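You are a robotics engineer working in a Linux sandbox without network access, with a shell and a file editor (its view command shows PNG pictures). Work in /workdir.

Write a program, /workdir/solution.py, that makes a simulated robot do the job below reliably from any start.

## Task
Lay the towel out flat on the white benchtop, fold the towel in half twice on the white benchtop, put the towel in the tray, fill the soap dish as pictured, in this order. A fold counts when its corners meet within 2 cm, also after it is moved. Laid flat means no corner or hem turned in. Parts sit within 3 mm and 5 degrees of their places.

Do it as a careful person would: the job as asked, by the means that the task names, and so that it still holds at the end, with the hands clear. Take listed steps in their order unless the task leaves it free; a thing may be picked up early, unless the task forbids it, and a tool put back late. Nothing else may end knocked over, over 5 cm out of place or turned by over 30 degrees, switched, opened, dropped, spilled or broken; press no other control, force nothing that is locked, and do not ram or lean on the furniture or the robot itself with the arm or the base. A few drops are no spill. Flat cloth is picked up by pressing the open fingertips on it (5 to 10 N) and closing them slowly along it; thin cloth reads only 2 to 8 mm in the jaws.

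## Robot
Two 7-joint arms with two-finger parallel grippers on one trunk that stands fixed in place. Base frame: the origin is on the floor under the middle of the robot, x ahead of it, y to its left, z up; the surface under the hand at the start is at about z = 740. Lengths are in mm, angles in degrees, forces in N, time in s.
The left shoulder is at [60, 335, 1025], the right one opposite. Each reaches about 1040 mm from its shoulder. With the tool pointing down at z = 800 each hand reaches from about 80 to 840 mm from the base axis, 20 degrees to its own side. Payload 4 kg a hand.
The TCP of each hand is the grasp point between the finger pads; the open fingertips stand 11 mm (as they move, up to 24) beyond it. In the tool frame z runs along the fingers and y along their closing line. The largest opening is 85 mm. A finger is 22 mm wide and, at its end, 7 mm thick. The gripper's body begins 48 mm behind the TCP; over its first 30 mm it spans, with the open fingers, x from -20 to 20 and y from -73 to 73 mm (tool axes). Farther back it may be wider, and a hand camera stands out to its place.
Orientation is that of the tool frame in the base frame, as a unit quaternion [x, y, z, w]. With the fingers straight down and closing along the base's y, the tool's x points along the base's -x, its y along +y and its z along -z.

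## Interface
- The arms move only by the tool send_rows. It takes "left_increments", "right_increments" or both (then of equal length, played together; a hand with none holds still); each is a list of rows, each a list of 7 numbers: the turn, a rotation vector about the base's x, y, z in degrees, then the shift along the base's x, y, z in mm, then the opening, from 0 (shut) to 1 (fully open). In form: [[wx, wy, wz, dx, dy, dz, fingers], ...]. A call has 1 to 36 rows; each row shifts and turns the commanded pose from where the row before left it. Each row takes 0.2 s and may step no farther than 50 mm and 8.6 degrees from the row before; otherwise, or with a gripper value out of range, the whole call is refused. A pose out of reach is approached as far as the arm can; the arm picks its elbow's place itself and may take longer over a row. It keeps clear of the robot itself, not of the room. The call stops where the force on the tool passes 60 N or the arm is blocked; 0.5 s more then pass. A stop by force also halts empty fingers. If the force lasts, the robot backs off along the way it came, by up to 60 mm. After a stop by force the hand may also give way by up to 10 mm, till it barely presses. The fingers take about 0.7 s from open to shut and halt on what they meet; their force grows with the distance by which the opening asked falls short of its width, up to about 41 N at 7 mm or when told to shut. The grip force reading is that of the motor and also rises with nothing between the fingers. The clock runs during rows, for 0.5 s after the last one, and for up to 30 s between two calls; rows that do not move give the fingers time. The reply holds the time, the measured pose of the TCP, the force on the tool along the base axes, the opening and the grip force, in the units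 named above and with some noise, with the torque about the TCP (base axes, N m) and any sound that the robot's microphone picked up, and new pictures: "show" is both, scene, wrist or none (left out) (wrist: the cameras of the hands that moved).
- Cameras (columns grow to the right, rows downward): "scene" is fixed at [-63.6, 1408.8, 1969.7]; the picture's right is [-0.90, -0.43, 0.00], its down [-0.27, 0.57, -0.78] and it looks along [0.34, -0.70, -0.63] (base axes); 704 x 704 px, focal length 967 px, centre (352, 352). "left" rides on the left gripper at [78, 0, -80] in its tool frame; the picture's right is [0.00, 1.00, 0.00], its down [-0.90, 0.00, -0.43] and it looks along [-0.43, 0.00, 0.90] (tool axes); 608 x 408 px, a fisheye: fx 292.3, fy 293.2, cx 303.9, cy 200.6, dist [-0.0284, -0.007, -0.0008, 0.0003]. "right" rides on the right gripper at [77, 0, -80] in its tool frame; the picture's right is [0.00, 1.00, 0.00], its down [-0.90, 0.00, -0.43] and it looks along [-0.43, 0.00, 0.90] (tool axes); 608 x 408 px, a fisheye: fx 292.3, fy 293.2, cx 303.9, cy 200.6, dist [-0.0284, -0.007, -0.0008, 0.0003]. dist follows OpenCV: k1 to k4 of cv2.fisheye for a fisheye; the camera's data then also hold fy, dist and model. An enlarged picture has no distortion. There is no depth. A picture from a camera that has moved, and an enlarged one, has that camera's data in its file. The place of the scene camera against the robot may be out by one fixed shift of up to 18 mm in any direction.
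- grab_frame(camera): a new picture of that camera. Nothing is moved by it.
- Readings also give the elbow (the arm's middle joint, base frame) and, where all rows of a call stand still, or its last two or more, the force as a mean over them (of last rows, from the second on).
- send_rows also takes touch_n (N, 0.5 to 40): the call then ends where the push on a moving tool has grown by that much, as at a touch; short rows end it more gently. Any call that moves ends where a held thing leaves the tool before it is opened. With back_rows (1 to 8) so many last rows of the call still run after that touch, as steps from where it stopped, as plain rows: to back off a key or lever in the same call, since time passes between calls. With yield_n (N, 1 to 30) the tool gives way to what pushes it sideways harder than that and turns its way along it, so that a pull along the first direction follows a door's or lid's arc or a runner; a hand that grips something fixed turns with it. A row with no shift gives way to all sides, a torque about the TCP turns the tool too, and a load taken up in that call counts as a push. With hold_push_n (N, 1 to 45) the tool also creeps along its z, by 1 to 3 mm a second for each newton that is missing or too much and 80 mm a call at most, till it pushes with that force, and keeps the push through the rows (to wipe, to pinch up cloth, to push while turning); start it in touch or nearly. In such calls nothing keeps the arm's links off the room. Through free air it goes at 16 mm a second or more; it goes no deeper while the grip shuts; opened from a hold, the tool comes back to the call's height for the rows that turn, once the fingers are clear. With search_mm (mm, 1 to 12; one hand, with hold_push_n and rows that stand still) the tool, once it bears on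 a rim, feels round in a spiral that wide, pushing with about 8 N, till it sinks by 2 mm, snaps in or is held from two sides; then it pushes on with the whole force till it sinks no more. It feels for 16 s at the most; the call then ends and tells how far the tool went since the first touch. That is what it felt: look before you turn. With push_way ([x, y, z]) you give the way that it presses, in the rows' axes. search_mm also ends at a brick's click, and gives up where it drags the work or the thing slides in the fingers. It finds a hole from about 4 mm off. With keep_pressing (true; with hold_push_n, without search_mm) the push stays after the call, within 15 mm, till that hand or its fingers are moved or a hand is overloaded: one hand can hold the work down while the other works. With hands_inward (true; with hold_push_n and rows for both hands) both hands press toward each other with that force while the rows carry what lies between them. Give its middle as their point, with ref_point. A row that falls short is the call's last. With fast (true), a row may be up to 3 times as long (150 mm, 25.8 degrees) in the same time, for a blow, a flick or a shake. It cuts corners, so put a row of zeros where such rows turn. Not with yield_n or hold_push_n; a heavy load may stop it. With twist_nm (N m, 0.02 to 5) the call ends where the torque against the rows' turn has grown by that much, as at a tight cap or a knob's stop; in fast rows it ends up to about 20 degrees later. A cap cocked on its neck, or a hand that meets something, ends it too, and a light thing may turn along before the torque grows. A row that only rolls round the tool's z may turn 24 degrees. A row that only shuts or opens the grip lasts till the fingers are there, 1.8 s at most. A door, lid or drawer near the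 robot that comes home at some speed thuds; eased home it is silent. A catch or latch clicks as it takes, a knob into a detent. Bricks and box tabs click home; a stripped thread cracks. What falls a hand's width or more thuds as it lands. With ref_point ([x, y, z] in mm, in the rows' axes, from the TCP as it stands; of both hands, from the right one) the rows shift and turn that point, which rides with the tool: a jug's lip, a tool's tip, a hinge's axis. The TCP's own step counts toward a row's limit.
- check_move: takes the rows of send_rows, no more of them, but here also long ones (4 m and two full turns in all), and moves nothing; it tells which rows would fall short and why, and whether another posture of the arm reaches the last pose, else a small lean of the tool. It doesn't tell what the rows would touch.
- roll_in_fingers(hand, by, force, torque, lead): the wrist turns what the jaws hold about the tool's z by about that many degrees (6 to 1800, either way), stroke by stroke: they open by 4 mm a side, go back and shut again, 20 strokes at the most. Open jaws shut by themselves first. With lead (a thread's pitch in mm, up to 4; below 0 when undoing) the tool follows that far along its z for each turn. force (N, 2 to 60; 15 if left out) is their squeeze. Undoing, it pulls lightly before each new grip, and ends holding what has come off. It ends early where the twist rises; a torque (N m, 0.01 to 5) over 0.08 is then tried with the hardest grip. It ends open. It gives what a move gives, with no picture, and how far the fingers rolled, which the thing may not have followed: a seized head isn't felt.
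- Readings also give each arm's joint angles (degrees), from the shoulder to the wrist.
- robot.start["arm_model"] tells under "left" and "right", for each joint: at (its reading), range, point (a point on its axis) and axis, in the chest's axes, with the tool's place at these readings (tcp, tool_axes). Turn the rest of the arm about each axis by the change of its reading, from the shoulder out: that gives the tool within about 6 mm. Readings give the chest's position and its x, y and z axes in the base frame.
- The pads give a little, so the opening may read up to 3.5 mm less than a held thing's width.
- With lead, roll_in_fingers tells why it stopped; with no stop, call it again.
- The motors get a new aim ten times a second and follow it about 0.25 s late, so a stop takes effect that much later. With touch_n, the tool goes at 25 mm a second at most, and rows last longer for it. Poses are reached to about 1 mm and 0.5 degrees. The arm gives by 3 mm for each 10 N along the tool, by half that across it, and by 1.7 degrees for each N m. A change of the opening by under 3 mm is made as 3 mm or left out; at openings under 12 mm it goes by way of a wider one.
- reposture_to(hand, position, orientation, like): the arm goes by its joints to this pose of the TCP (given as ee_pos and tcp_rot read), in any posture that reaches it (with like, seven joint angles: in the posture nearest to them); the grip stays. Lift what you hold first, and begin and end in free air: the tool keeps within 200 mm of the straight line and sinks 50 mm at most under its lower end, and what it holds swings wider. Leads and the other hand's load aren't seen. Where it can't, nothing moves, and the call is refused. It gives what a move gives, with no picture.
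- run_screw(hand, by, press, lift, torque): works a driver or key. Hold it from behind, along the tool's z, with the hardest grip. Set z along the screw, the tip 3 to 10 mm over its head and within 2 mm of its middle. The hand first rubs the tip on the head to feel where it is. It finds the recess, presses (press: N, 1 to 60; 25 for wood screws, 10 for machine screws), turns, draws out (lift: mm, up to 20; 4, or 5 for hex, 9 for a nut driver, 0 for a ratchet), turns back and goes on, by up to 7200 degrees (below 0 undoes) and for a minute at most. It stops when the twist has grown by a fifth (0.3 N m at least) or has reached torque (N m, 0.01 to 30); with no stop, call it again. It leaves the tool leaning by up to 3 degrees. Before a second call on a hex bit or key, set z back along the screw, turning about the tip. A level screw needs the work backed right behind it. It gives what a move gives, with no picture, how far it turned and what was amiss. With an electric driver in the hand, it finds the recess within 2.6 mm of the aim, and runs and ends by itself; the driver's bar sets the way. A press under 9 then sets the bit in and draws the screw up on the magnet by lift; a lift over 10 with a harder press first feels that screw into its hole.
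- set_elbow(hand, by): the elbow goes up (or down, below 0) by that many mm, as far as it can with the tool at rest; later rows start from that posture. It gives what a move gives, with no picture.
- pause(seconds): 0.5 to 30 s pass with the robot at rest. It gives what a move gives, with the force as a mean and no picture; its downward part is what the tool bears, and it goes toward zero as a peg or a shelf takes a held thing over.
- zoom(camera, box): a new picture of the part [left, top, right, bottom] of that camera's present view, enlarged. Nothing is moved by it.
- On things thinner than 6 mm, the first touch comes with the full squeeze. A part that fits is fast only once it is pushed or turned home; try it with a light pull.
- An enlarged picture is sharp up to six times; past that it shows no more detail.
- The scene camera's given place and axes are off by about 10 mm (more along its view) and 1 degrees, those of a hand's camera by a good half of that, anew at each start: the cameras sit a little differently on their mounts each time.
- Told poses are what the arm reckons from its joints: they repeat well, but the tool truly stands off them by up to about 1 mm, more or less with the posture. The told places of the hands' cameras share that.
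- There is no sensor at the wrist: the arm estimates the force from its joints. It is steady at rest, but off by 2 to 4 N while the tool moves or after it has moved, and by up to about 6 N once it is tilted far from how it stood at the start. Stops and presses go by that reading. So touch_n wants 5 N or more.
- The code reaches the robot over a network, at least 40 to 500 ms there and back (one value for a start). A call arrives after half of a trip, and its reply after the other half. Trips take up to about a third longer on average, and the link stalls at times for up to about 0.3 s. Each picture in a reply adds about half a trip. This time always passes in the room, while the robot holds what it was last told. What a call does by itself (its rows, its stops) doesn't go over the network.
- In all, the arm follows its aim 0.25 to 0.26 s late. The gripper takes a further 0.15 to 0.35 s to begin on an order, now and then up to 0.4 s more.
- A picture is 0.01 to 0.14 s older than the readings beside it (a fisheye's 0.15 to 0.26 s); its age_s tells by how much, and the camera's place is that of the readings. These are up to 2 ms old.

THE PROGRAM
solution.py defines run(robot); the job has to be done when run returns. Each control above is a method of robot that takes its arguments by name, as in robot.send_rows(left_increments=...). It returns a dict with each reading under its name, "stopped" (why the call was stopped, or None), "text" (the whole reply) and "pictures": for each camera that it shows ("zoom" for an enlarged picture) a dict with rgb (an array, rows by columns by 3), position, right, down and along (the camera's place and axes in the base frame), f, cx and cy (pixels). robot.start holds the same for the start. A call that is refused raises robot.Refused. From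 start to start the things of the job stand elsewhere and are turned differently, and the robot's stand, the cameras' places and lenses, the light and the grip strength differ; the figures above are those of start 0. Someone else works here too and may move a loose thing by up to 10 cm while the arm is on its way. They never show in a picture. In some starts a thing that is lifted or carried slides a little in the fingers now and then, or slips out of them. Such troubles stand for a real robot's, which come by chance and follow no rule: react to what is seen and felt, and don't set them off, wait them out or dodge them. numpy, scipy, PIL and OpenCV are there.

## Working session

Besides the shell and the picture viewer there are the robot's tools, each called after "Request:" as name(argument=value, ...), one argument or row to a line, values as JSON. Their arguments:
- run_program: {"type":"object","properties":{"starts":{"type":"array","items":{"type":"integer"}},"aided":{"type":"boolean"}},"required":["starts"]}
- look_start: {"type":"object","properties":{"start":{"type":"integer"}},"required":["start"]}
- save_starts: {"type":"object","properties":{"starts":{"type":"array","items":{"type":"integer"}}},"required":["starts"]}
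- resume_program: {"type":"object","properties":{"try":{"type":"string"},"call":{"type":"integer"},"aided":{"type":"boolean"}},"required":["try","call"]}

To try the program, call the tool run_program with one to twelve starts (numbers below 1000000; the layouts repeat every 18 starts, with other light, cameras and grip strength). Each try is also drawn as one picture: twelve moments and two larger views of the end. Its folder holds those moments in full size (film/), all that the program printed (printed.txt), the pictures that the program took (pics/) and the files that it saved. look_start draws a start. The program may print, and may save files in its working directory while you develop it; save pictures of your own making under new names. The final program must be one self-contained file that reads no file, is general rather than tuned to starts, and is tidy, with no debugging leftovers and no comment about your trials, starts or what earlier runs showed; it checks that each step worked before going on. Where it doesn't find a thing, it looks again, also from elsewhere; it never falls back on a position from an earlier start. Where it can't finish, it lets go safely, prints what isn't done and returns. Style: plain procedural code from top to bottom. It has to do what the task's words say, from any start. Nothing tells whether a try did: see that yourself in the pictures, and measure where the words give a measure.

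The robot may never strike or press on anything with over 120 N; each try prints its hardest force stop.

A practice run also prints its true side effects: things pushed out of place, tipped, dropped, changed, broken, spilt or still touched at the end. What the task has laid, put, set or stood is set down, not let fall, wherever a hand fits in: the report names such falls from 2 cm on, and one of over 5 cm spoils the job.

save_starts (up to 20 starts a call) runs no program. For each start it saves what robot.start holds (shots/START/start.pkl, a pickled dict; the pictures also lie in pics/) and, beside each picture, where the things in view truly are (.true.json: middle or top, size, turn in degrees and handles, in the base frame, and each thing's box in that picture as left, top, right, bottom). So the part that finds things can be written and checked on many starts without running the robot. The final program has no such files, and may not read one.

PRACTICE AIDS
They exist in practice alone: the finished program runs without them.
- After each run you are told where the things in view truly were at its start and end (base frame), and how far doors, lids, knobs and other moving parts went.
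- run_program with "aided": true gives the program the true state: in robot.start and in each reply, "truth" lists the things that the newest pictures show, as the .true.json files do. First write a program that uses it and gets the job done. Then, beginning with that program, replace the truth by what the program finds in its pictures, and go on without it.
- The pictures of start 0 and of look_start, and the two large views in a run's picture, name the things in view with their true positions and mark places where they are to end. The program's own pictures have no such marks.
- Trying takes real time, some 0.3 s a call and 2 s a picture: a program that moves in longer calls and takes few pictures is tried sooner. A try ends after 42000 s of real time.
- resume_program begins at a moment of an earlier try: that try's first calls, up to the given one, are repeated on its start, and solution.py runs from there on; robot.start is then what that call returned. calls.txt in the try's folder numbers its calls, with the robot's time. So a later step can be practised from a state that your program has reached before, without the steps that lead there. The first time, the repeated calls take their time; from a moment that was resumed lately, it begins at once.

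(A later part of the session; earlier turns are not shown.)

```bash
cd /workdir && cat src/b_motion.py src/c_parts.py
```

```text
# ---------------------------------------------------------------- moving

def pose(hand):
    return vec(*S['reply'][hand + '_ee_pos']), Rotation.from_quat(S['reply'][hand + '_tcp_rot'])


def width_of(hand):
    return S['reply'][hand + '_width']


def finger_reach(width):
    """How far the fingertips stand beyond the TCP at this opening."""
    return np.sqrt(57.15 ** 2 - (width / 2 - 5.2) ** 2) - 32.5


def tip_of(hand):
    """Place of the fingertips, with their height over the bench."""
    position, turn = pose(hand)
    return position + turn.apply([0, 0, finger_reach(width_of(hand))]) - [0, 0, BENCH]


def middle_yaw(hand, place):
    """The yaw in the middle of the last joint's range. The fingers close along yaw + 90."""
    return heading(np.asarray(place)[:2] - SHOULDER[hand][:2]) - 10 * SIDE[hand] + 180


def yaw_of(hand):
    position, turn = pose(hand)
    middle = middle_yaw(hand, position)
    return middle + wrap(heading(turn.apply([0, 1, 0])) - 90 - middle)


def yaw_to_close(hand, place, way, later_turn=0.0):
    """Of the two yaws that close the fingers along a way, the one that leaves room for a later turn."""
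    middle = middle_yaw(hand, place) - later_turn / 2
    return middle + wrap(heading(way) - 90 - middle, 180)


def reach_margin(hand, position, fingers):
    """By how much the wrist is neither too near the shoulder nor too far from it."""
    arm = length(position - 310 * fingers - SHOULDER[hand])
    return min(arm - 256, 715 - arm)


def within_reach(hand, position, fingers):
    """Whether the arm, elbow up, reaches this TCP position with the fingers pointing this way."""
    if reach_margin(hand, position, fingers) < 0:
        return False
    arm = position - 310 * fingers - SHOULDER[hand]
    bend = np.arccos(np.clip((length(arm) ** 2 + 314 ** 2 - 420 ** 2) / (2 * 314 * length(arm)), -1, 1))
    rise = np.arcsin(unit(arm)[2]) - bend
    return vec(*(unit(arm[:2]) * np.cos(rise)), np.sin(rise)) @ fingers > np.cos(np.radians(111))


def hand_pose(hand, tip, yaw, lean=(0.0, 0.0), width=0.0, level=False):
    """TCP pose that puts the lowest fingertip at tip, with the wrist leaning the way of lean by its length.

    The wrist leans further toward the shoulder, or away from it, where the arm would not reach.
    With level, it leans only so that both fingertips stay equally high.
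    """
    tip = vec(*tip) + [0, 0, BENCH]
    middle = middle_yaw(hand, tip)
    yaw = np.clip(yaw, middle - 145, middle + 145)
    homeward, extra = unit((SHOULDER[hand] - tip)[:2]), 0
    for _ in range(76):
        tilt = homeward * extra + lean
        if level:
            tilt = along(yaw) * (tilt @ along(yaw))
        turn = (Rotation.from_rotvec([-tilt[1], tilt[0], 0], degrees=True)
                * Rotation.from_euler('yz', [180, yaw], degrees=True))
        axes = turn.as_matrix()
        position = tip - axes[:, 2] * finger_reach(width) + [0, 0, 11 * abs(axes[2, 0]) + 7 * abs(axes[2, 1])]
        if within_reach(hand, position, axes[:, 2]):
            break
        extra += 1 if length(position - 310 * axes[:, 2] - SHOULDER[hand]) > 256 else -1
    return position, turn


def lean_at(hand, place, other=None):
    """Leans that keep the hand off what stands at the back of the bench, and off the other hand."""
    back = np.interp(place[0] - S['edge'], (210, 300), (0, 20))
    aside = 0 if other is None else np.interp(abs(other[1] - place[1]), (60, 260), (27, 0))
    return vec(-back, SIDE[hand] * aside)


def move(paths, step=45.0, rows=1, rest=0, **options):
    """Drive each hand through its list of (position, turn, opening); None keeps what was."""
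    now = {hand: (*pose(hand), S['asked'][hand]) for hand in paths}
    plan = {hand: [] for hand in paths}
    for goals in zip(*paths.values()):
        legs = {}
        for hand, goal in zip(paths, goals):
            old = now[hand]
            new = now[hand] = tuple(o if g is None else g for g, o in zip(goal, old))
            legs[hand] = ((new[1] * old[1].inv()).as_rotvec(degrees=True), new[0] - old[0], old[2], new[2])
        count = max(rows, *(int(np.ceil(max(length(w) / 8.3, length(d) / step))) for w, d, _, _ in legs.values()))
        for hand, (w, d, first, last) in legs.items():
            plan[hand] += [[*w / count, *d / count, (first + (last - first) * (i + 1) / count) / 85]
                           for i in range(count)]
    for hand in paths:
        S['asked'][hand] = now[hand][2]
        plan[hand] = np.array(plan[hand] + [[0] * 6 + [now[hand][2] / 85]] * rest, float).tolist()
    for first in range(0, len(plan[hand]), 36):
        S['reply'] = S['robot'].send_rows(**{h + '_increments': plan[h][first:first + 36] for h in paths}, **options)
        if S['reply']['stopped']:
            break
    if options:
        return bool(S['reply']['stopped'])
    for hand in paths:
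        if length(pose(hand)[0] - now[hand][0]) > 20:
            raise Mishap(f"the {hand} hand did not get there: {S['reply']['stopped'] or 'out of reach'}")
    return False


def shift(hands, by, **options):
    return move({hand: [(pose(hand)[0] + by, None, None)] for hand in hands}, **options)


def grip(hands, width, **options):
    return move({hand: [(None, None, width)] for hand in hands}, **options)


def fly(goals, clear=110.0):
    """Take hands over everything on the bench to their goals (tip, yaw, lean, width, level)."""
    paths = {}
    for hand, (tip, yaw, lean, width, level) in goals.items():
        start, first_yaw = tip_of(hand), yaw_of(hand)
        up = vec(*start[:2], max(start[2], clear))
        over = vec(*tip[:2], max(tip[2], clear))
        halfway = (up + over) / 2
        paths[hand] = [(pose(hand)[0] + up - start, None, None),
                       (*hand_pose(hand, halfway, (first_yaw + yaw) / 2, lean_at(hand, halfway)), width),
                       (*hand_pose(hand, over, yaw, lean, width, level), width),
                       (*hand_pose(hand, tip, yaw, lean, width, level), width)]
    move(paths)


def parked(hand):
    return vec(330, 580 * SIDE[hand], 340), 180, vec(0, 0), 85, False


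def posture_for(hand, position, turn):
    """Joint angles for a pose with the elbow up and the last joint near the middle of its range."""
    model = S['robot'].start['arm_model'][hand]
    bearing = heading(position - SHOULDER[hand])
    joints = vec(-SIDE[hand] * bearing, 40, -20, 70, 10, 70, SIDE[hand] * bearing)
    for _ in range(60):
        spin, offset, axes, points = np.eye(3), vec(*S['robot'].start['chest position']), [], []
        for axis, point, angle in zip(model['axis'], model['point'], joints - model['at']):
            axes.append(spin @ axis)
            points.append(spin @ point + offset)
            own = Rotation.from_rotvec(unit(axis) * angle, degrees=True).as_matrix()
            spin, offset = spin @ own, offset + spin @ (point - own @ point)
        tcp = spin @ model['tcp'] + offset
        twist = turn * Rotation.from_matrix(spin @ np.array(model['tool_axes']).T).inv()
        jacobian = np.array([np.r_[np.cross(a, tcp - p), 300 * a] for a, p in zip(axes, points)]).T
        jacobian[:, 2] = 0
        change = np.degrees(np.linalg.solve(jacobian.T @ jacobian + 100 * np.eye(7),
                                            jacobian.T @ np.r_[position - tcp, 300 * twist.as_rotvec()]))
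        joints += change / max(1, np.abs(change).max() / 15)
    return joints


def take_posture(hand, goal):
    position, turn = hand_pose(hand, *goal)
    try:
        S['reply'] = S['robot'].reposture_to(hand=hand, position=position.tolist(), orientation=turn.as_quat().tolist(),
                                             like=posture_for(hand, position, turn).tolist())
    except S['robot'].Refused:
        fly({hand: goal})


def unwind(hand):
    """Park an empty hand and bring its arm back to the usual posture."""
    try:
        fly({hand: parked(hand)})
    except Mishap:
        shift([hand], vec(0, 100 * SIDE[hand], max(0, 120 - tip_of(hand)[2])), touch_n=25)
    if tip_of(hand)[2] > 100:
        take_posture(hand, parked(hand))


def travel(goals, clear=110.0):
    """Fly empty hands to their goals. An arm that has wound itself up is first unwound."""
    for hand in goals:
        joints = np.abs(S['reply'][hand + '_joint angles'])
        if joints[0] > 125 or joints[2] > 70 or joints[4] > 100:
            unwind(hand)
    fly(goals, clear)


# ---------------------------------------------------------------- looking

def photo(box=None, hand='right'):
    """A picture from a hand's camera: the whole view, or a box of it enlarged."""
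    if box is None:
        picture = S['robot'].grab_frame(camera=hand)['pictures'][hand]
    else:
        picture = S['robot'].zoom(camera=hand, box=[int(v) for v in box])['pictures']['zoom']
    return dict(picture, position=vec(*picture['position']), tool=pose(hand)[1], hand=hand)


def close_up(whole, place, height, radius):
    """An enlarged picture of what lies round a place."""
    point = vec(*place, BENCH + height)
    half = int(np.clip(radius * whole['f'] / length(point - whole['position']), 36, 150))
    middle = np.clip(project(whole, point), half, np.array(whole['rgb'].shape[1::-1]) - half).astype(int)
    return photo(np.r_[middle - half, middle + half])


def look_down(place, height, hand='right'):
    """Hold a camera high over a place; gives the whole view and its middle enlarged."""
    travel({hand: (vec(place[0] - 50, place[1], height), 180, vec(-13, 0), 85, False)})
    return photo(None, hand), photo([152, 0, 456, 304], hand)


def survey():
    """Find the bench's front and right edges, the towel and the tray."""
    for x, y in ((490, -80), (430, -40), (540, -130)):
        travel({'right': (vec(x, y, 480), 180, vec(-18, 0), 85, False)})
        picture, low = photo(), vec(150, -700)
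        learn_white(picture, (450, -400), (750, 400))
        view = plan_view(picture, low, (950, 700), 0, 2.0)
        towel = biggest_outline(cloth_mask(view), low, 2.0)
        if towel is None:
            continue
        row, column = ((towel.min(0) - low) / 2).astype(int)
        front = first_line(view[:, 150:550], row, 0.72)
        right = front and first_line(view[front + 10:front + 160].swapaxes(0, 1).copy(), column - 80, 0.95)
        tray = right and find_tray(picture, (low[0] + 2 * front, towel[:, 1].mean()), (1000, 700))
        if tray:
            S['edge'], S['right end'] = low + (2 * front, 2 * right)
            S['tray'], S['towel'] = tray, towel
            return
    raise GiveUp('the bench, the towel and the tray were not all found')


def find_parts():
    """Where the soap dish's loose parts lie, seen from high up. Those not seen are looked for from elsewhere."""
    low, high = vec(S['edge'] + 20, S['right end'] + 20), vec(S['edge'] + 520, S['right end'] + 640)
    wanted, found = [name for name in PARTS if name not in S['fitted']], {}

    def search(picture, names):
        places, total = dict(found), 0.0
        for name in names:
            place, fit = spot_part(picture, name, low, high, 1.0, taken=places.values())
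            if fit > 0.45:
                places[name], total = place, total + fit
        return total, places

    for dx, dy in ((200, 250), (150, 150), (260, 380), (330, 200)):
        picture = look_down((S['edge'] + dx, S['right end'] + dy), 400)[1]
        for names in (('soap', 'grid', 'loofah'), ('dish', 'lid')):
            names = [name for name in names if name in wanted and name not in found]
            found = max((search(picture, order) for order in (names, names[::-1])), key=lambda result: result[0])[1]
        if len(found) == len(wanted):
            S['parts'] = found
            return
    raise GiveUp('not found: ' + ', '.join(name for name in wanted if name not in found))


def calibrate():
    """Work out how the right camera sits on its hand, by looking at the soap from five sides."""
    for _ in range(3):
        soap, pictures = S['parts']['soap'], []
        x = min(soap[0] - 50, S['edge'] + 150)
        for tip, yaw, lean in (((x, soap[1] + 230, 340), 180, -13), ((x, soap[1] - 200, 340), 180, -13),
                               ((*soap, 120), 270, 0), ((*soap, 120), 180, 0), ((*soap, 120), 90, 0)):
            travel({'right': (vec(*tip), yaw, vec(lean, 0), 85, False)})
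            pictures.append(close_up(photo(), soap, 8, 70))
        for _ in range(2):
            places = [spot_part(picture, 'soap', soap - 30, soap + 30, 0.7)[0] for picture in pictures]
            sights = [(picture, project(picture, vec(*fit_rim(picture, 'soap', place)[0], BENCH + 8)))
                      for picture, place in zip(pictures, places)]
            S['mount']['right'], miss = fit_mount(sights, soap)
        if miss < 0.8:
            return
        S['mount']['right'] = np.zeros(6)
        find_parts()
    raise GiveUp('the camera could not be calibrated')


# ---------------------------------------------------------------- the soap dish's parts

def tray_outline():
    middle, bearing = S['tray']
    u = along(bearing)
    return np.float32([middle + 138 * a * u + 113 * b * across(u) for a, b in ((1, 1), (1, -1), (-1, -1), (-1, 1))])


def room_at(place, without):
    """Distance from a place to the nearest other part, or to the towel."""
    gaps = [length(place - other) - PARTS[name]['radius'] for name, other in S['parts'].items() if name != without]
    return min(gaps + [-cv2.pointPolygonTest(S['towel'], tuple(map(float, place)), True)])


def best_grip(name, places):
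    """The yaw and turn that reach all these places and leave the fingers and the camera most room."""
    def merit(yaw, turn):
        fingers = turn.apply([0, 0, 1])
        if not all(within_reach('right', vec(*place, BENCH + z), fingers) for place in places for z in (30, 120)):
            return -1000
        out = PARTS[name]['grip'] / 2 + 14
        room = min(room_at(place + sign * out * along(yaw + 90), name) for place in places for sign in (1, -1))
        camera = max(place[0] - 100 * along(yaw)[0] for place in places) - S['edge']
        return min(room, 28) - 0.2 * max(0, camera - 380) - 57 * length(fingers[:2]) - abs(yaw - 180) / 100

    return max(((yaw, hand_pose('right', (*place, height), yaw, level=True)[1]) for yaw in range(75, 286, 15)
                for place in places for height in (0, 110)), key=lambda choice: merit(*choice))


def hover_camera(place, yaw, height, width):
    """Hold the right camera straight over a place and take the whole view."""
    travel({'right': (vec(*(place + 78 * along(yaw)), height), yaw, vec(0, 0), width, False)}, clear=95)
    return photo()


def measure(whole, name, guess, lift=0.0, within=35):
    """The exact middle of a part that should lie near guess, or None."""
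    picture = close_up(whole, guess, PARTS[name]['rim'] + lift, 80)
    place, fit = spot_part(picture, name, guess - within, guess + within, 0.7, lift)
    if fit < (0.15 if name == 'loofah' else 0.3):
        return None
    place, share = fit_rim(picture, name, place, lift)
    return place if share > 0.5 else None


def pick_part(name, goal):
    """Grip a part by its top. Gives the yaw, and how far the middle of the part's foot is from the TCP."""
    part = PARTS[name]
    yaw, turn = best_grip(name, [S['parts'][name], goal])
    wide = min(part['grip'] + 16, 85)
    place = measure(hover_camera(S['parts'][name], yaw, 110, wide), name, S['parts'][name])
    if place is None:
        raise Mishap(f'the {name} is not where it was')
    S['parts'][name] = place
    fingers = turn.apply([0, 0, finger_reach(part['grip'])])
    position = vec(*place, BENCH + part['hold']) - fingers
    move({'right': [(position + [0, 0, 95], turn, wide), (position + [0, 0, 56 - part['hold']], turn, wide)]})
    if move({'right': [(position, turn, wide)]}, step=5, touch_n=10):
        raise Mishap(f'the fingers met something beside the {name}')
    grip(['right'], part['grip'] - part['squeeze'], rows=3, rest=3)
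    S['held'] = name
    check_part()
    return yaw, vec(*place, BENCH) - pose('right')[0]


def check_part():
    """A hard part keeps the jaws wider than asked for as long as it is between them."""
    name = S['held']
    empty = name != 'loofah' and width_of('right') < S['asked']['right'] + 1.5
    if empty or 'left the tool' in str(S['reply']['stopped']):
        S['held'] = None
        raise Mishap(f'the {name} is not in the fingers')


def clearance(name, start, goal):
    """How high a part must be lifted to pass what lies between two places."""
    path = np.linspace(start, goal, 40)
    heights = [PARTS[other]['height'] + 12 for other, place in S['parts'].items() if other != name
               and np.linalg.norm(path - place, axis=1).min() < PARTS[name]['radius'] + PARTS[other]['radius'] + 16]
    on_towel = max(cv2.pointPolygonTest(S['towel'], tuple(map(float, p)), True) for p in path[8:]) > -45
    return max(heights + [85 if on_towel else 10])


def carry_part(offset, goal, lift):
    """Take the held part's foot over a place, at this height above the bench."""
    here = pose('right')[0]
    there = vec(*goal, BENCH + lift) - offset
    try:
        move({'right': [(vec(*here[:2], max(here[2], there[2])), None, None),
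                        (vec(*there[:2], max(here[2], there[2])), None, None), (there, None, None)]}, step=25)
    finally:
        check_part()


def offset_in_hand(name, offset):
    """Where the held part really sits in the fingers; it may have slid or been lost."""
    foot = pose('right')[0] + offset
    place = measure(photo(), name, foot[:2], foot[2] - BENCH, 12)
    if place is None:
        raise Mishap(f'the {name} is not seen in the fingers')
    return vec(*place, foot[2]) - pose('right')[0]


def let_go_of_part():
    """Open and rise; a part that is still held is first set down where there is room."""
    name, S['held'] = S['held'], None
    if name and tip_of('right')[2] > PARTS[name]['hold'] + 3:
        place = free_place(name, S['right end'] + 450, tip_of('right')[:2])
        here = tip_of('right')
        move({'right': [(pose('right')[0] + vec(*(spot - here[:2]), height - here[2]), None, None)
                        for spot, height in ((here[:2], 100), (place, 100), (place, PARTS[name]['hold'] + 20))]})
        shift(['right'], vec(0, 0, -20), step=4, touch_n=8)
        S['parts'][name] = place
    grip(['right'], min(85, width_of('right') + 14), rows=2, rest=2)
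    shift(['right'], vec(0, 0, max(0, 100 - tip_of('right')[2])), step=30)


def move_part(name, goal):
    offset = pick_part(name, goal)[1]
    lift = clearance(name, S['parts'][name], goal)
    carry_part(offset, goal, lift)
    if shift(['right'], vec(0, 0, -lift), step=5, touch_n=8) and pose('right')[0][2] + offset[2] > BENCH + 9:
        check_part()
        raise Mishap(f'something lies where the {name} was to go')
    S['held'], S['parts'][name] = None, goal
    let_go_of_part()


def free_place(name, leftmost, near):
    """A roomy place on the bench for a part, no further left than leftmost."""
    places = [vec(x, y) for x in np.arange(S['edge'] + 45, S['edge'] + 311, 8)
              for y in np.arange(S['right end'] + 42, max(leftmost, S['right end'] + 43), 8)
              if length((x, y) - SHOULDER['right'][:2]) < 675
              and (name == 'dish' or length((x, y) - S['dish home']) > 60)]
    places = sorted(places, key=lambda p: min(room_at(p, name), 65) - 0.01 * length(p - near) - 0.03 * p[1])
    return max(places[::-1][:200], key=lambda p: min(room_at(p, name), 65) - 0.1 * clearance(name, near, p))


def put_dish_back():
    home = S['dish home']
    for _ in range(5):
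        find_parts()
        goal = max((home + r * along(a) for r in (0, 15, 30) for a in range(0, 360, 30)),
                   key=lambda p: min(room_at(p, 'dish'), 55))
        if length(S['parts']['dish'] - home) < 40 or room_at(goal, 'dish') < 42:
            return
        try:
            move_part('dish', goal)
        except Mishap:
            let_go_of_part()


def make_room():
    """Move parts that lie where the towel is to be spread to the right end of the bench."""
    limit = min(S['left end'] - 555, folding_place()[1] - 305)
    limits = {name: limit - 35 * (name == 'dish') for name in PARTS}
    for _ in range(12):
        inside = [name for name, place in S['parts'].items()
                  if place[1] > limits[name] + 8 and place[0] < S['edge'] + 410]
        if not inside:
            return
        name = 'dish' if 'dish' in inside else min(inside, key=lambda n: S['parts'][n][1])
        try:
            move_part(name, free_place(name, limits[name], S['parts'][name]))
            if len(inside) == 1:
                find_parts()
        except Mishap:
            let_go_of_part()
            find_parts()
    raise GiveUp('no room could be made for the towel')


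def insert_part(name):
    """Carry a part to the dish, lower it into the mouth and let go."""
    part, dish = PARTS[name], S['parts']['dish']
    yaw, offset = pick_part(name, dish)
    rim = BENCH + PARTS['dish']['rim']
    carry_part(offset, dish + 78 * along(yaw), rim + 30 - BENCH)
    dish = measure(photo(), 'dish', dish)
    if dish is None:
        raise Mishap('the dish is not where it was')
    S['parts']['dish'] = dish
    offset = offset_in_hand(name, offset)
    position = vec(*dish, rim) - offset
    move({'right': [(position + [0, 0, 25], None, None), (position + [0, 0, 5], None, None)]}, step=25)
    move({'right': [(position + [0, 0, 3], None, None)]})
    shift(['right'], vec(0, 0, -part['enters'] - 6), step=2, touch_n=7)
    entered = position[2] - pose('right')[0][2]
    if not part['enters'] - 2.5 < entered < part['enters'] + 2.5:
        raise Mishap(f'the {name} did not go into the dish')
    if name == 'lid':
        shift(['right'], vec(0, 0, 0), rows=5, hold_push_n=12)
    else:
        shift(['right'], vec(0, 0, 1.5))
    S['held'] = None
    let_go_of_part()


def sits_in_dish(name):
    """Whether the part is seen in its seat: by its rim round the dish's middle, and the grid by its slats."""
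    dish = S['parts']['dish']
    picture = close_up(hover_camera(dish, 180, 130, 85), dish, 50, 70)
    dish, fit = spot_part(picture, 'lid' if name == 'lid' else 'dish', dish - 12, dish + 12, 0.7,
                          PARTS['lid']['seat'] * (name == 'lid'))
    if name == 'lid':
        return fit > 0.42 and length(dish - S['parts']['dish']) < 8
    patch = np.nan_to_num(plan_view(picture, dish - 16, dish + 16, 17, 0.5))
    slats = np.median(np.abs(cv2.GaussianBlur(patch[..., 2], (0, 0), 2) - cv2.GaussianBlur(patch[..., 2], (0, 0), 6.3)))
    if name == 'grid':
        return fit > 0.2 and slats > 0.024 and np.median(patch[..., 1]) > 0.025
    return slats < 0.024 and spot_part(picture, name, dish - 8, dish + 8, 0.7, PARTS[name]['seat'])[1] > 0.42


def fit_part(name):
    for _ in range(6):
        try:
            insert_part(name)
        except Mishap:
            let_go_of_part()
        if sits_in_dish(name):
            S['fitted'].append(name)
            del S['parts'][name]
            return
        find_parts()
    raise GiveUp(f'the {name} could not be put in')
```

```bash
cd /workdir && cat src/d_towel.py
```

```text
# ---------------------------------------------------------------- the towel

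def work_middle():
    return vec(S['edge'] + 170, S['left end'] - 255)


def see_towel(place=None, hand='right'):
    """The towel's outline, its tips and its bounding rectangle."""
    clear_view(hand)
    place = work_middle() if place is None else place
    low, high = vec(S['edge'] - 40, place[1] - 440), vec(S['edge'] + 520, place[1] + 520)
    for height in (320, 450):
        pictures = look_down(place, height, hand)
        whole, near = (plan_view(picture, low, high, 4, 1.0) for picture in pictures)
        view = np.where(np.isnan(near), whole, near)
        outline = biggest_outline(cloth_mask(cv2.GaussianBlur(view, (0, 0), 1.0)), low, 1.0)
        if outline is not None and cv2.contourArea(outline) > 8000:
            edges = np.hypot(*slopes(view, 1.2))
            S['towel'], S['picture'], S['view'] = outline, pictures[0], (view, low)
            return dict(fit_rectangle(outline), outline=outline, corners=find_corners(outline, edges[..., 2], low),
                        edges=edges.max(-1), low=low, hem_depth=hem_depth(view, outline, low))
    raise GiveUp('the towel is not to be seen')


def holds_cloth(hand):
    return S['asked'][hand] == 0 and width_of(hand) > 0.9


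def check_holds(hands):
    for hand in hands:
        if not holds_cloth(hand):
            raise Mishap(f'the {hand} hand does not hold the towel')


def pinch(spots, height, leans=None):
    """Press open fingertips on the cloth and close them. A spot is (place, yaw, opening, slide while closing)."""
    other = {hand: next((spots[h][0] for h in spots if h != hand), None) for hand in spots}
    level = leans is None
    leans = leans or {hand: lean_at(hand, spots[hand][0], other[hand]) for hand in spots}
    goals = {hand: (vec(*place, height), yaw, leans[hand], width, level)
             for hand, (place, yaw, width, _) in spots.items()}
    apart = {hand: (tip + vec(0, 70 * SIDE[hand] * (len(spots) - 1), 60), *rest) for hand, (tip, *rest) in goals.items()}
    if len(spots) == 2 and length(other['left'] - other['right']) < 170:
        travel(apart, clear=90)
        move({hand: [(*hand_pose(hand, *goal), None)] for hand, goal in goals.items()}, step=30)
    else:
        travel(goals, clear=90)
    for hand in spots:
        for _ in range(3):
            shift([hand], vec(0, 0, -4 - tip_of(hand)[2]), step=5, touch_n=6)
            if tip_of(hand)[2] < 22:
                break
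    shut = {hand: [(pose(hand)[0] + vec(*spots[hand][3], 0), None, 0)] for hand in spots}
    if move(shut, rows=7, rest=2, hold_push_n=12, push_way=DOWN):
        grip(spots, 0, rows=2, rest=2)
    check_holds(spots)


def corner_spot(hand, corner, way, later_turn=0.0, deeper=0.0):
    """How to pinch a corner with the fingers closing along the hem that runs the given way."""
    hem = max(corner['legs'], key=lambda leg: leg @ way)
    inward = across(hem) * np.sign(across(hem) @ corner['inward'])
    width = PINCH + deeper
    place = corner['point'] + hem * (6 + width / 2) + inward * (INSET + deeper / 2)
    return place, yaw_to_close(hand, place, hem, later_turn), width, hem * (width / 2 - 3)


def carry(stations, step=45.0, **options):
    """Take held cloth through stations, each a dict of hand: (tip, yaw)."""
    paths = {hand: [] for hand in stations[0]}
    for station in stations:
        for hand, (tip, yaw) in station.items():
            other = next((station[h][0] for h in station if h != hand), None)
            paths[hand].append((*hand_pose(hand, tip, yaw, lean_at(hand, tip, other)), None))
    stopped = move(paths, step, **options)
    check_holds(paths)
    return stopped


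def release(hands, outward=0):
    """Open and rise. With outward, the hands part as they open, which smooths out what they had gathered."""
    slide = PINCH / 2 * outward
    move({hand: [(pose(hand)[0] + [0, SIDE[hand] * slide, 0], None, PINCH + 4)] for hand in hands},
         rows=5, rest=1)
    shift(hands, vec(0, 0, 50), step=20)


def clear_view(looking):
    """The hand that is not looking goes out of the way, unless it holds the towel."""
    for hand in HANDS:
        if hand != looking and not holds_cloth(hand) and length(tip_of(hand) - parked(hand)[0]) > 50:
            travel({hand: parked(hand)})


def laying_curve(hang, drag, last):
    """The path that keeps hanging cloth taut as it lands: how far the grip is from its goal, and how high."""
    curve = [(hang + drag, hang + 5)]
    for share in (0.03, 0.1, 0.2, 0.35, 0.5, 0.7):
        pull, hanging = 0.8 * share * hang, (1 - share) * hang
        ahead = share * hang + pull * np.arcsinh(hanging / pull)
        height = np.hypot(hanging, pull) - pull
        curve.append((hang - ahead + drag * height / hang, max(height, last + 8)))
    return curve + [(0, last)]


def draw_flat(holds, way, hang, drag, last=7.0):
    """Lower hanging cloth while drawing it along way. A hold is a hand's last place and its yaw."""
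    def station(back, height):
        return {hand: (vec(*(place - way * back), height), yaw) for hand, (place, yaw) in holds.items()}

    carry([station(hang + drag + 15, hang + 55), station(hang + drag + 15, hang + 30)], 35)
    carry([station(*point) for point in laying_curve(hang, drag, last)], 30)


def farthest_tip(towel, place):
    return max(towel['corners'], key=lambda corner: length(corner['point'] - place) + 25 * corner['sure'])


def draw_out(corner, misses):
    """Hang the towel from the left hand and draw it out, so that its lowest corner lies bare. The hand holds on."""
    travel({'right': parked('right')})
    sideways = across(corner['point'] - SHOULDER['left'][:2])
    hem = max(corner['legs'], key=lambda leg: abs(leg @ sideways))
    pinch({'left': corner_spot('left', corner, hem, deeper=min(8 * misses, 24))}, 65)
    start, yaw, middle = tip_of('left'), yaw_of('left'), work_middle()
    carry([{'left': (start + [0, 0, 60], yaw)}, {'left': (vec(*(start[:2] + middle) / 2, 260), yaw)},
           {'left': (vec(*middle, 500), 150)}])
    draw_flat({'left': (vec(middle[0], S['left end'] + 130), 150)}, vec(0, 1), DIAGONAL - 30, 85, last=42)


def lay_by_two(hang, way, widest, top):
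    """Hang the towel from both hands, pull it taut between them, and draw it out along way."""
    left, right = tip_of('left')[:2], tip_of('right')[:2]
    start, bearing = (left + right) / 2, heading(left - right)
    turn = wrap(90 - bearing)
    yaws = {hand: yaw_of(hand) for hand in HANDS}
    slack = min(length(left - right), widest - 40) - 15

    def holds(middle, share, apart):
        return {hand: (middle + SIDE[hand] * apart / 2 * along(bearing + turn * share), yaws[hand] + turn * share)
                for hand in HANDS}

    def station(middle, height, share):
        return {hand: (vec(*place, height), yaw) for hand, (place, yaw) in holds(middle, share, slack).items()}

    carry([station(start, 60, 0), station((start + work_middle()) / 2, top / 2, 0)]
          + [station(work_middle(), top, share) for share in np.linspace(0, 1, 2 + int(abs(turn) / 30))])
    taut = shift(['right'], vec(0, slack - widest, 0), step=5, touch_n=6)
    span = length(tip_of('left') - tip_of('right')) - (14 if taut else 0)
    end = vec(S['edge'] + (300 if way[0] > 0 else 317 - hang), work_middle()[1])
    draw_flat(holds(end, 1, span), way, hang, 100 if way[0] > 0 else 35)
    return span


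def spread(corners, places):
    """Pinch these ends of a long hem (the left hand may hold its end already) and lay the towel out from it."""
    hem = unit(places['left'] - places['right'])
    turn = wrap(90 - heading(hem))
    surest = max(corners.values(), key=lambda corner: corner['sure'])
    way = vec(np.sign(across(hem) @ surest['inward']), 0)
    top = SHORT + 40 if len(corners) == 2 and min(c['sure'] for c in corners.values()) > 0.3 else 440
    pinch({hand: corner_spot(hand, corner, -SIDE[hand] * hem, turn) for hand, corner in corners.items()}, 25)
    lay_by_two(SHORT - INSET, way, LONG - 45, top)
    S['drawn'], S['let go'] = way[0], tip_of('left')[:2]
    release(HANDS, 1)


def untangle(towel, misses):
    """Find a corner, then the one opposite, then one next to them, and lay the towel out by a long hem."""
    tips = [corner for corner in towel['corners'] if within_grasp(corner)]
    near = [corner for corner in tips if length(corner['point'] - SHOULDER['left'][:2]) < 830] or tips
    tail = max(near, key=lambda corner: corner['sure'] + 0.0005 * corner['point'][1]
               - 0.4 * (length(corner['point'] - S['let go']) < 80))
    for _ in range(3):
        if holds_cloth('left'):
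            release(['left'])
        draw_out(tail, misses)
        held = tip_of('left')[:2]
        tail = farthest_tip(see_towel(), held)
        if length(tail['point'] - held) > 385:
            break
    pinch({'right': corner_spot('right', tail, unit(held - tail['point']))}, 25)
    lay_by_two(240, vec(-1, 0), DIAGONAL - 48, 380)
    held, other = tip_of('left')[:2], tip_of('right')[:2]
    release(['right'])
    towel = see_towel()
    tips = [corner for corner in towel['corners'] if corner['sure'] > 0.25 and corner['point'][0] > held[0] + 110]

    def hem_end(corner):
        return max((held, other), key=lambda end: length(end - corner['point']))

    apex = max(tips, key=lambda c: edge_share(towel, c['point'], hem_end(c)) + 0.2 * c['sure'], default=None)
    if apex and hem_end(apex) is held:
        spread({'right': apex}, {'left': held, 'right': apex['point']})
        return
    S['let go'] = held
    release(['left'])
    if apex:
        tail = min(towel['corners'], key=lambda corner: length(corner['point'] - other + (0, 30)) - 130 * corner['sure'])
        spread({'left': apex, 'right': tail}, {'left': apex['point'], 'right': tail['point']})


def four_corners(towel):
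    """The tips nearest to the corners of the bounding rectangle, in turn round it, starting along a long side."""
    u, v = towel['way'] * towel['size'][1] / 2, across(towel['way']) * towel['size'][0] / 2
    return [min(towel['corners'], key=lambda corner: length(corner['point'] - towel['middle'] - place))
            for place in (u + v, v - u, -u - v, u - v)]


def is_flat(towel):
    corners = four_corners(towel)
    sides = [length(a['point'] - b['point']) for a, b in zip(corners, corners[1:] + corners[:1])]
    return (cv2.contourArea(towel['outline']) > 0.935 * SHORT * LONG and all(c['square'] for c in corners)
            and all(0.92 * full < side < full + 8 for side, full in zip(sides, (LONG, SHORT) * 2)))


def within_grasp(corner):
    """Whether a corner lies on the bare bench, clear of the tray."""
    point = corner['point']
    return (S['edge'] + 2 < point[0] < S['edge'] + 370
            and cv2.pointPolygonTest(tray_outline(), tuple(map(float, point)), True) < -12)


def best_hem(towel):
    """The two bare corners that most surely end a long hem, by hand, or None. Not the hem held last, if it can be helped."""
    corners = [corner for corner in towel['corners'] if within_grasp(corner)]
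    hems = []
    for a in corners:
        for b in corners:
            hem = a['point'] - b['point']
            straight = min(max(leg @ unit(hem) * sign for leg in c['legs']) for c, sign in ((a, -1), (b, 1)))
            if hem[1] > 0 and straight > 0.93 and LONG - 45 < length(hem) < LONG + 6:
                fresh = (a['inward'][0] + b['inward'][0]) * S['drawn'] > 0
                bare = min(edge_share(towel, a['point'], b['point']), edge_share(towel, b['point'], a['point']))
                hems.append((min(a['sure'], b['sure']) * bare ** 3 * (2.5 if fresh else 1), {'left': a, 'right': b}))
    merit, hem = max(hems, key=lambda hem: hem[0], default=(0, None))
    return hem if merit > 0.2 else None


def fetch_towel(towel):
    """Lift the towel by its middle, well away from the tray's walls, and lay it down in the working place."""
    def room(point):
        inside, wall = (cv2.pointPolygonTest(line, tuple(point), True) for line in (towel['outline'], tray_outline()))
        return min(inside, abs(wall) - 25, point[0] - S['edge'] - 20)

    place = max((towel['middle'] + (dx, dy) for dx in range(-150, 151, 10) for dy in range(-150, 151, 10)), key=room)
    travel({'right': parked('right')})
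    pinch({'left': (place, 180, 60, vec(0, 0))}, 65)
    carry([{'left': (vec(*spot, height), 180)} for spot, height in ((place, 240), (work_middle() + (0, 100), 400))], 30)
    draw_flat({'left': (work_middle() - (0, 80), 180)}, vec(0, -1), 300, 0, last=25)
    release(['left'])


def put_towel_down():
    """After a mishap: whichever hands still hold the towel lay it on the bench and let go."""
    holding = [hand for hand in ('right', 'left') if holds_cloth(hand)]
    for hand in ('right', 'left'):
        if hand not in holding:
            grip([hand], 50, rows=2)
            unwind(hand)
    if holding:
        middle = np.mean([tip_of(hand) for hand in holding], axis=0)
        if middle[2] > 30 or middle[1] > S['left end']:
            shift(holding, vec(0, 0, max(0, 120 - middle[2])), step=30, touch_n=25)
            shift(holding, vec(*(work_middle() - middle[:2]), 0), step=30, touch_n=25)
            shift(holding, vec(0, 0, 30 - min(tip_of(hand)[2] for hand in holding)), step=30, touch_n=25)
        with suppress(Mishap):
            release(holding)
    for hand in holding:
        unwind(hand)


# ---------------------------------------------------------------- folding

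def drop_hem(hands, way, opening):
    """Let a pinched hem unroll along way: the hind fingers stay where they are while the jaws open."""
    move({hand: [(pose(hand)[0] + vec(*way * (opening - width_of(hand)) / 2, 3), None, opening)] for hand in hands},
         rows=6, rest=1)
    shift(hands, vec(*way * 6, 55), step=12)


def turn_over(starts, goals, way, yaws, depth, leans=None):
    """Pinch a hem so deep with both hands, and turn it over along way until the hands are at their goals.

    With leans the hem is a double one: the right hand's hind finger then scoops both layers from the bench.
    """
    scoop = {hand: 7 * (leans is not None and hand == 'right') for hand in HANDS}
    widths = {hand: depth - 4 + scoop[hand] for hand in HANDS}
    pinch({hand: (starts[hand] + way * (depth - width / 2), yaws[hand], width, way * (width / 2 - 4))
           for hand, width in widths.items()}, 20, leans and {hand: leans[hand] - way * scoop[hand] for hand in HANDS})
    starts = {hand: tip_of(hand)[:2] for hand in HANDS}
    top = 0.45 * length(goals['left'] - starts['left']) + 10

    def station(hand, share, height):
        lean = leans[hand] + way * LEAD[hand] * share if leans else way * LEAD['first'] * share
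        place = starts[hand] + (goals[hand] - starts[hand]) * share
        return (*hand_pose(hand, vec(*place, height), yaws[hand], lean), None)

    for arc, step in ((((0.04, 40), (0.25, 0.8 * top), (0.5, top)), 25), (((0.75, 0.7 * top), (0.95, 38), (1, 18)), 20)):
        move({hand: [station(hand, *point) for point in arc] for hand in HANDS}, step)
        check_holds(HANDS)
    drop_hem(HANDS, way, depth + 4)
    move({hand: [(pose(hand)[0] + vec(*way * -50, 30) + (0, 60 * SIDE[hand], 0), None, None)] for hand in HANDS})


def lies_square(towel):
    """Whether the flat towel lies with its long hems along the bench's front, and with room round them."""
    depths = [corner['point'][0] - S['edge'] for corner in four_corners(towel)]
    return abs(towel['way'][0]) < 0.26 and 0 < min(depths) and max(depths) < 350


def fold_lengthwise(towel):
    """Turn the near hem over onto the far one."""
    corners = sorted((corner['point'] for corner in four_corners(towel)), key=lambda point: point[0])
    near, far = (sorted(pair, key=lambda point: point[1]) for pair in (corners[:2], corners[2:]))
    hem, far_hem = unit(near[1] - near[0]), unit(far[1] - far[0])
    way, half = -across(far_hem), length(near[1] - near[0]) / 2 - 18
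    starts = {hand: np.mean(near, 0) + hem * SIDE[hand] * half for hand in HANDS}
    goals = {hand: np.mean(far, 0) + far_hem * (SIDE[hand] * half - SHEAR) - way * SHORT_OF['first'] for hand in HANDS}
    turn_over(starts, goals, way, {hand: yaw_to_close(hand, starts[hand], way) for hand in HANDS}, 40)


def folding_room(middle, leans):
    """By how much both arms, leaning so, reach a strip that lies here, and the left wrist clears the right shoulder."""
    margins = []
    for hand in HANDS:
        for y, lead in ((175, 0), (-190, LEAD[hand])):
            fingers = Rotation.from_rotvec([lead, leans[hand], 0], degrees=True).apply(DOWN)
            position = vec(*(middle + (-53 * SIDE[hand], y)), BENCH + 10) - 25 * fingers
            margins.append(reach_margin(hand, position, fingers))
            if hand == 'left':
                margins.append(length((position - 310 * fingers - SHOULDER['right'])[:2]) - 215)
    return min(margins)


def folding_leans(middle):
    """How far each wrist leans away from the robot for the second fold. They lean apart to make room for each other."""
    choices = [{'right': far, 'left': far - apart} for apart in (34, 26) for far in (6, 10, 3, 0, -3, 14, 18)]
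    return max(choices, key=lambda leans: min(folding_room(middle, leans), 12))


def folding_place():
    """Where the strip is to lie: near the front edge and the tray, as far as both arms have room there."""
    def merit(place):
        leans = folding_leans(place)
        return min(folding_room(place, leans), 12) - abs(leans['right'] - 6) / 4 - abs(leans['left'] + 28) / 4

    return max((vec(S['edge'] + 92 + dx, S['left end'] - 220 - dy) for dy in range(0, 100, 10) for dx in range(0, 79, 13)),
               key=merit)


def press_on(spots):
    """Set open fingertips on the folded towel. A spot is (place, yaw, opening)."""
    travel({hand: (vec(*place, 40), yaw, lean_at(hand, place), width, True)
            for hand, (place, yaw, width) in spots.items()}, clear=75)
    for hand in spots:
        if not shift([hand], vec(0, 0, -44), step=5, touch_n=6):
            raise Mishap(f'the {hand} hand feels nothing under it')


def slide_towel(places, goals, way, turn=0.0):
    """Press on the towel at places, with the fingers open along way, and slide it over the bench."""
    press_on({hand: (place, yaw_to_close(hand, place, way), 70) for hand, place in places.items()})
    spin = Rotation.from_euler('z', turn, degrees=True)
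    move({hand: [(pose(hand)[0] + vec(*(goals[hand] - places[hand]), 0), spin * pose(hand)[1], None)] for hand in places},
         step=12, hold_push_n=5, push_way=DOWN)
    with suppress(Mishap):  # Cloth that bulged between the fingers may stop the call as it falls back.
        shift(places, vec(0, 0, 80), step=20)


def slide_strip(towel):
    way = towel['way'] * np.sign(towel['way'][1])
    slide_towel({hand: towel['middle'] + SIDE[hand] * way * 140 for hand in HANDS},
                {hand: folding_place() + (0, SIDE[hand] * 140) for hand in HANDS}, way, 90 - heading(way))


def line_end(towel, start, way):
    """Where a line from a point on the towel leaves its outline."""
    points = start + np.arange(0, 420.0)[:, None] * way
    return ([start] + [p for p in points if cv2.pointPolygonTest(towel['outline'], tuple(map(float, p)), False) > 0])[-1]


def fold_across(towel):
    """Turn the strip's left end over onto its right end. The right hand is at the loose hems, the left at the crease."""
    way = -towel['way'] * np.sign(towel['way'][1])

    def end(hand, lengthwise):
        outward = -SIDE[hand] * across(way)
        return line_end(towel, line_end(towel, towel['middle'] + lengthwise * 165, outward) - outward * 22, lengthwise)

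    leans = folding_leans(towel['middle'])
    turn_over({hand: end(hand, -way) for hand in HANDS},
              {hand: end(hand, way) + across(way) * 2 - way * SHORT_OF[hand] for hand in HANDS}, way,
              {hand: 270 + heading(way) for hand in HANDS}, 48, {hand: across(way) * leans[hand] for hand in HANDS})
    S['loose'] = unit(way + across(way))


# ---------------------------------------------------------------- the tray

def loading_place():
    """Where the twice folded towel is to lie for the left hand to take it."""
    return vec(S['edge'] + 100, S['left end'] - 130)


def loose_corner(towel):
    """The corner of the twice folded towel where its four corners lie, and the ways of its long and short side there."""
    ways = [way * np.sign(way @ S['loose']) for way in (towel['way'], across(towel['way']))]
    return towel['middle'] + ways[0] * towel['size'][1] / 2 + ways[1] * towel['size'][0] / 2, *ways


def see_tray():
    """Look at the tray, and at the towel in or beside it."""
    towel = see_towel(S['tray'][0] - (60, 180))
    S['tray'] = find_tray(S['picture'], S['tray'][0] - 300, S['tray'][0] + 300) or S['tray']
    return towel


def scoop_stack(hind, outward, yaw, lean):
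    """One finger holds the folded towel down at hind; the other slides over the bench and curls up all four hems."""
    def station(width):
        slant = min(20, np.degrees(np.arcsin(13 / (width + 7))))
        turn = hand_pose('left', vec(*hind, 0), yaw, lean + outward * slant)[1]
        axes = turn.as_matrix()
        drop = (width / 2 + 7) * abs(axes[2, 1]) + 11 * abs(axes[2, 0])
        return vec(*(hind + outward * width / 2), BENCH + drop) - axes[:, 2] * finger_reach(width), turn

    travel({'right': parked('right')})
    travel({'left': (vec(*(hind + outward * 34), 50), yaw, lean + outward * 10, 68, False)}, clear=75)
    position, turn = station(68)
    move({'left': [(position + [0, 0, 22], turn, None)]}, 15)
    shift(['left'], vec(0, 0, -27), step=5, touch_n=6)
    sunk = vec(0, 0, pose('left')[0][2] - position[2])
    path = [(place + sunk, turn, width) for width in np.linspace(68, 0, 15)[1:] for place, turn in [station(max(width, 14))]]
    if move({'left': path}, rest=2, hold_push_n=12, push_way=DOWN):
        grip(['left'], 0, rows=3, rest=2)
    check_holds(['left'])


def layer_left_behind(corner, lengthwise, crosswise):
    """Whether cloth still lies where the lifted corner lay."""
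    picture = photo(None, 'left')
    learn_white(picture, corner + 70 * lengthwise - 45, corner + 70 * lengthwise + 45)
    patch = [[vec(*(corner - a * lengthwise - b * crosswise), BENCH + 3) for a in range(10, 36)] for b in range(10, 40)]
    return cloth_mask(sample(picture, patch)).mean() > 0.3


def put_in_tray(towel):
    """Take the towel by the middle of its open hems and draw it into the tray. Tells whether it was taken there."""
    corner, way, crosswise = loose_corner(towel)
    see_tray()
    middle, bearing = S['tray']
    turn = wrap(bearing - heading(way))
    hind = corner - 64 * way - 68 * crosswise
    yaw = yaw_to_close('left', hind, way, turn)
    scoop_stack(hind, way, yaw, -crosswise * np.interp(length(hind - SHOULDER['left'][:2]), (570, 660), (0, 18)))
    place = tip_of('left')[:2]

    def station(place, height, share=0.0):
        return (*hand_pose('left', vec(*place, height), yaw + turn * share, -8 * share * along(bearing)), None)

    move({'left': [station(place, 30), station(place - way * 35, 90)]}, 15)
    if layer_left_behind(corner, way, crosswise):
        move({'left': [station(place - way * 5, 50), station(place + way * 10, 24)]}, 15)
        drop_hem(['left'], way, 72)
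        return False
    S['towel at'] = 'tray'
    u, v = (along(heading(side) + turn) for side in (way, crosswise))
    end = middle + 35 * u + 10 * v
    start = end - u * 150
    move({'left': [station(place - way * 80, 150), station(place - way * 100, 225),
                   station((place - way * 100 + start) / 2, 230, 0.5), station(start, 225, 1)]}, 25)
    check_holds(['left'])
    move({'left': [station(end - u * back, height + 12, 1) for back, height in laying_curve(142, 8, 19)]}, 20)
    check_holds(['left'])
    drop_hem(['left'], u, 72)
    S['loose'] = unit(u + v)
    return True


def is_neat(towel, shortest, longest, stagger):
    """Whether the towel is a well filled rectangle with sides between these, with no hem further inside than stagger."""
    return (np.all(shortest < towel['size']) and np.all(towel['size'] < longest) and towel['hem_depth'] < stagger
            and cv2.contourArea(towel['outline']) > 0.8 * np.prod(towel['size']))


def is_strip(towel):
    return is_neat(towel, (144, 385), (174, 420), 31)


def is_stack(towel):
    return is_neat(towel, (140, 170), (182, 226), 23.5)


def lies_folded_in_tray():
    towel = see_towel(S['tray'][0] + 60 * S['loose'], 'left')
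    middle, bearing = find_tray(S['picture'], S['tray'][0] - 300, S['tray'][0] + 300) or S['tray']
    reach = np.abs((towel['outline'] - middle) @ np.c_[along(bearing), across(along(bearing))]).max(0)
    return np.all(reach < (138, 113)) and is_stack(towel)


def put_towel_away():
    """Look at the towel and do the step that it is ready for. A step that went wrong leads back to laying it flat."""
    folds, misses = 0, 0
    for _ in range(ROUNDS):
        try:
            if misses:
                put_towel_down()
            towel = see_tray() if S['towel at'] == 'tray' else see_towel()
            S['towel at'] = 'bench'
            if folds == 2 and is_stack(towel):
                towel = see_towel(loose_corner(towel)[0])
            if not any(within_grasp(corner) for corner in towel['corners']):
                folds = 0
                fetch_towel(towel)
            elif folds == 2 and is_stack(towel) and all(within_grasp(corner) for corner in towel['corners']):
                if length(towel['middle'] - loading_place()) > 45:
                    slide_towel({'right': towel['middle']}, {'right': loading_place()}, towel['way'])
                elif put_in_tray(towel):
                    if lies_folded_in_tray():
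                        return
                    folds = 0
            elif folds >= 1 and is_strip(towel):
                if abs(towel['way'][0]) > 0.15 or length(towel['middle'] - folding_place()) > 25:
                    slide_strip(towel)
                else:
                    folds = 2
                    fold_across(towel)
            elif is_flat(towel) and lies_square(towel):
                folds = 1
                fold_lengthwise(towel)
            else:
                folds = 0
                hem = best_hem(towel)
                if hem:
                    spread(hem, {hand: corner['point'] for hand, corner in hem.items()})
                else:
                    untangle(towel, misses)
            misses = 0
        except Mishap:
            misses += 1
    raise GiveUp('the towel is not folded and in the tray')
```

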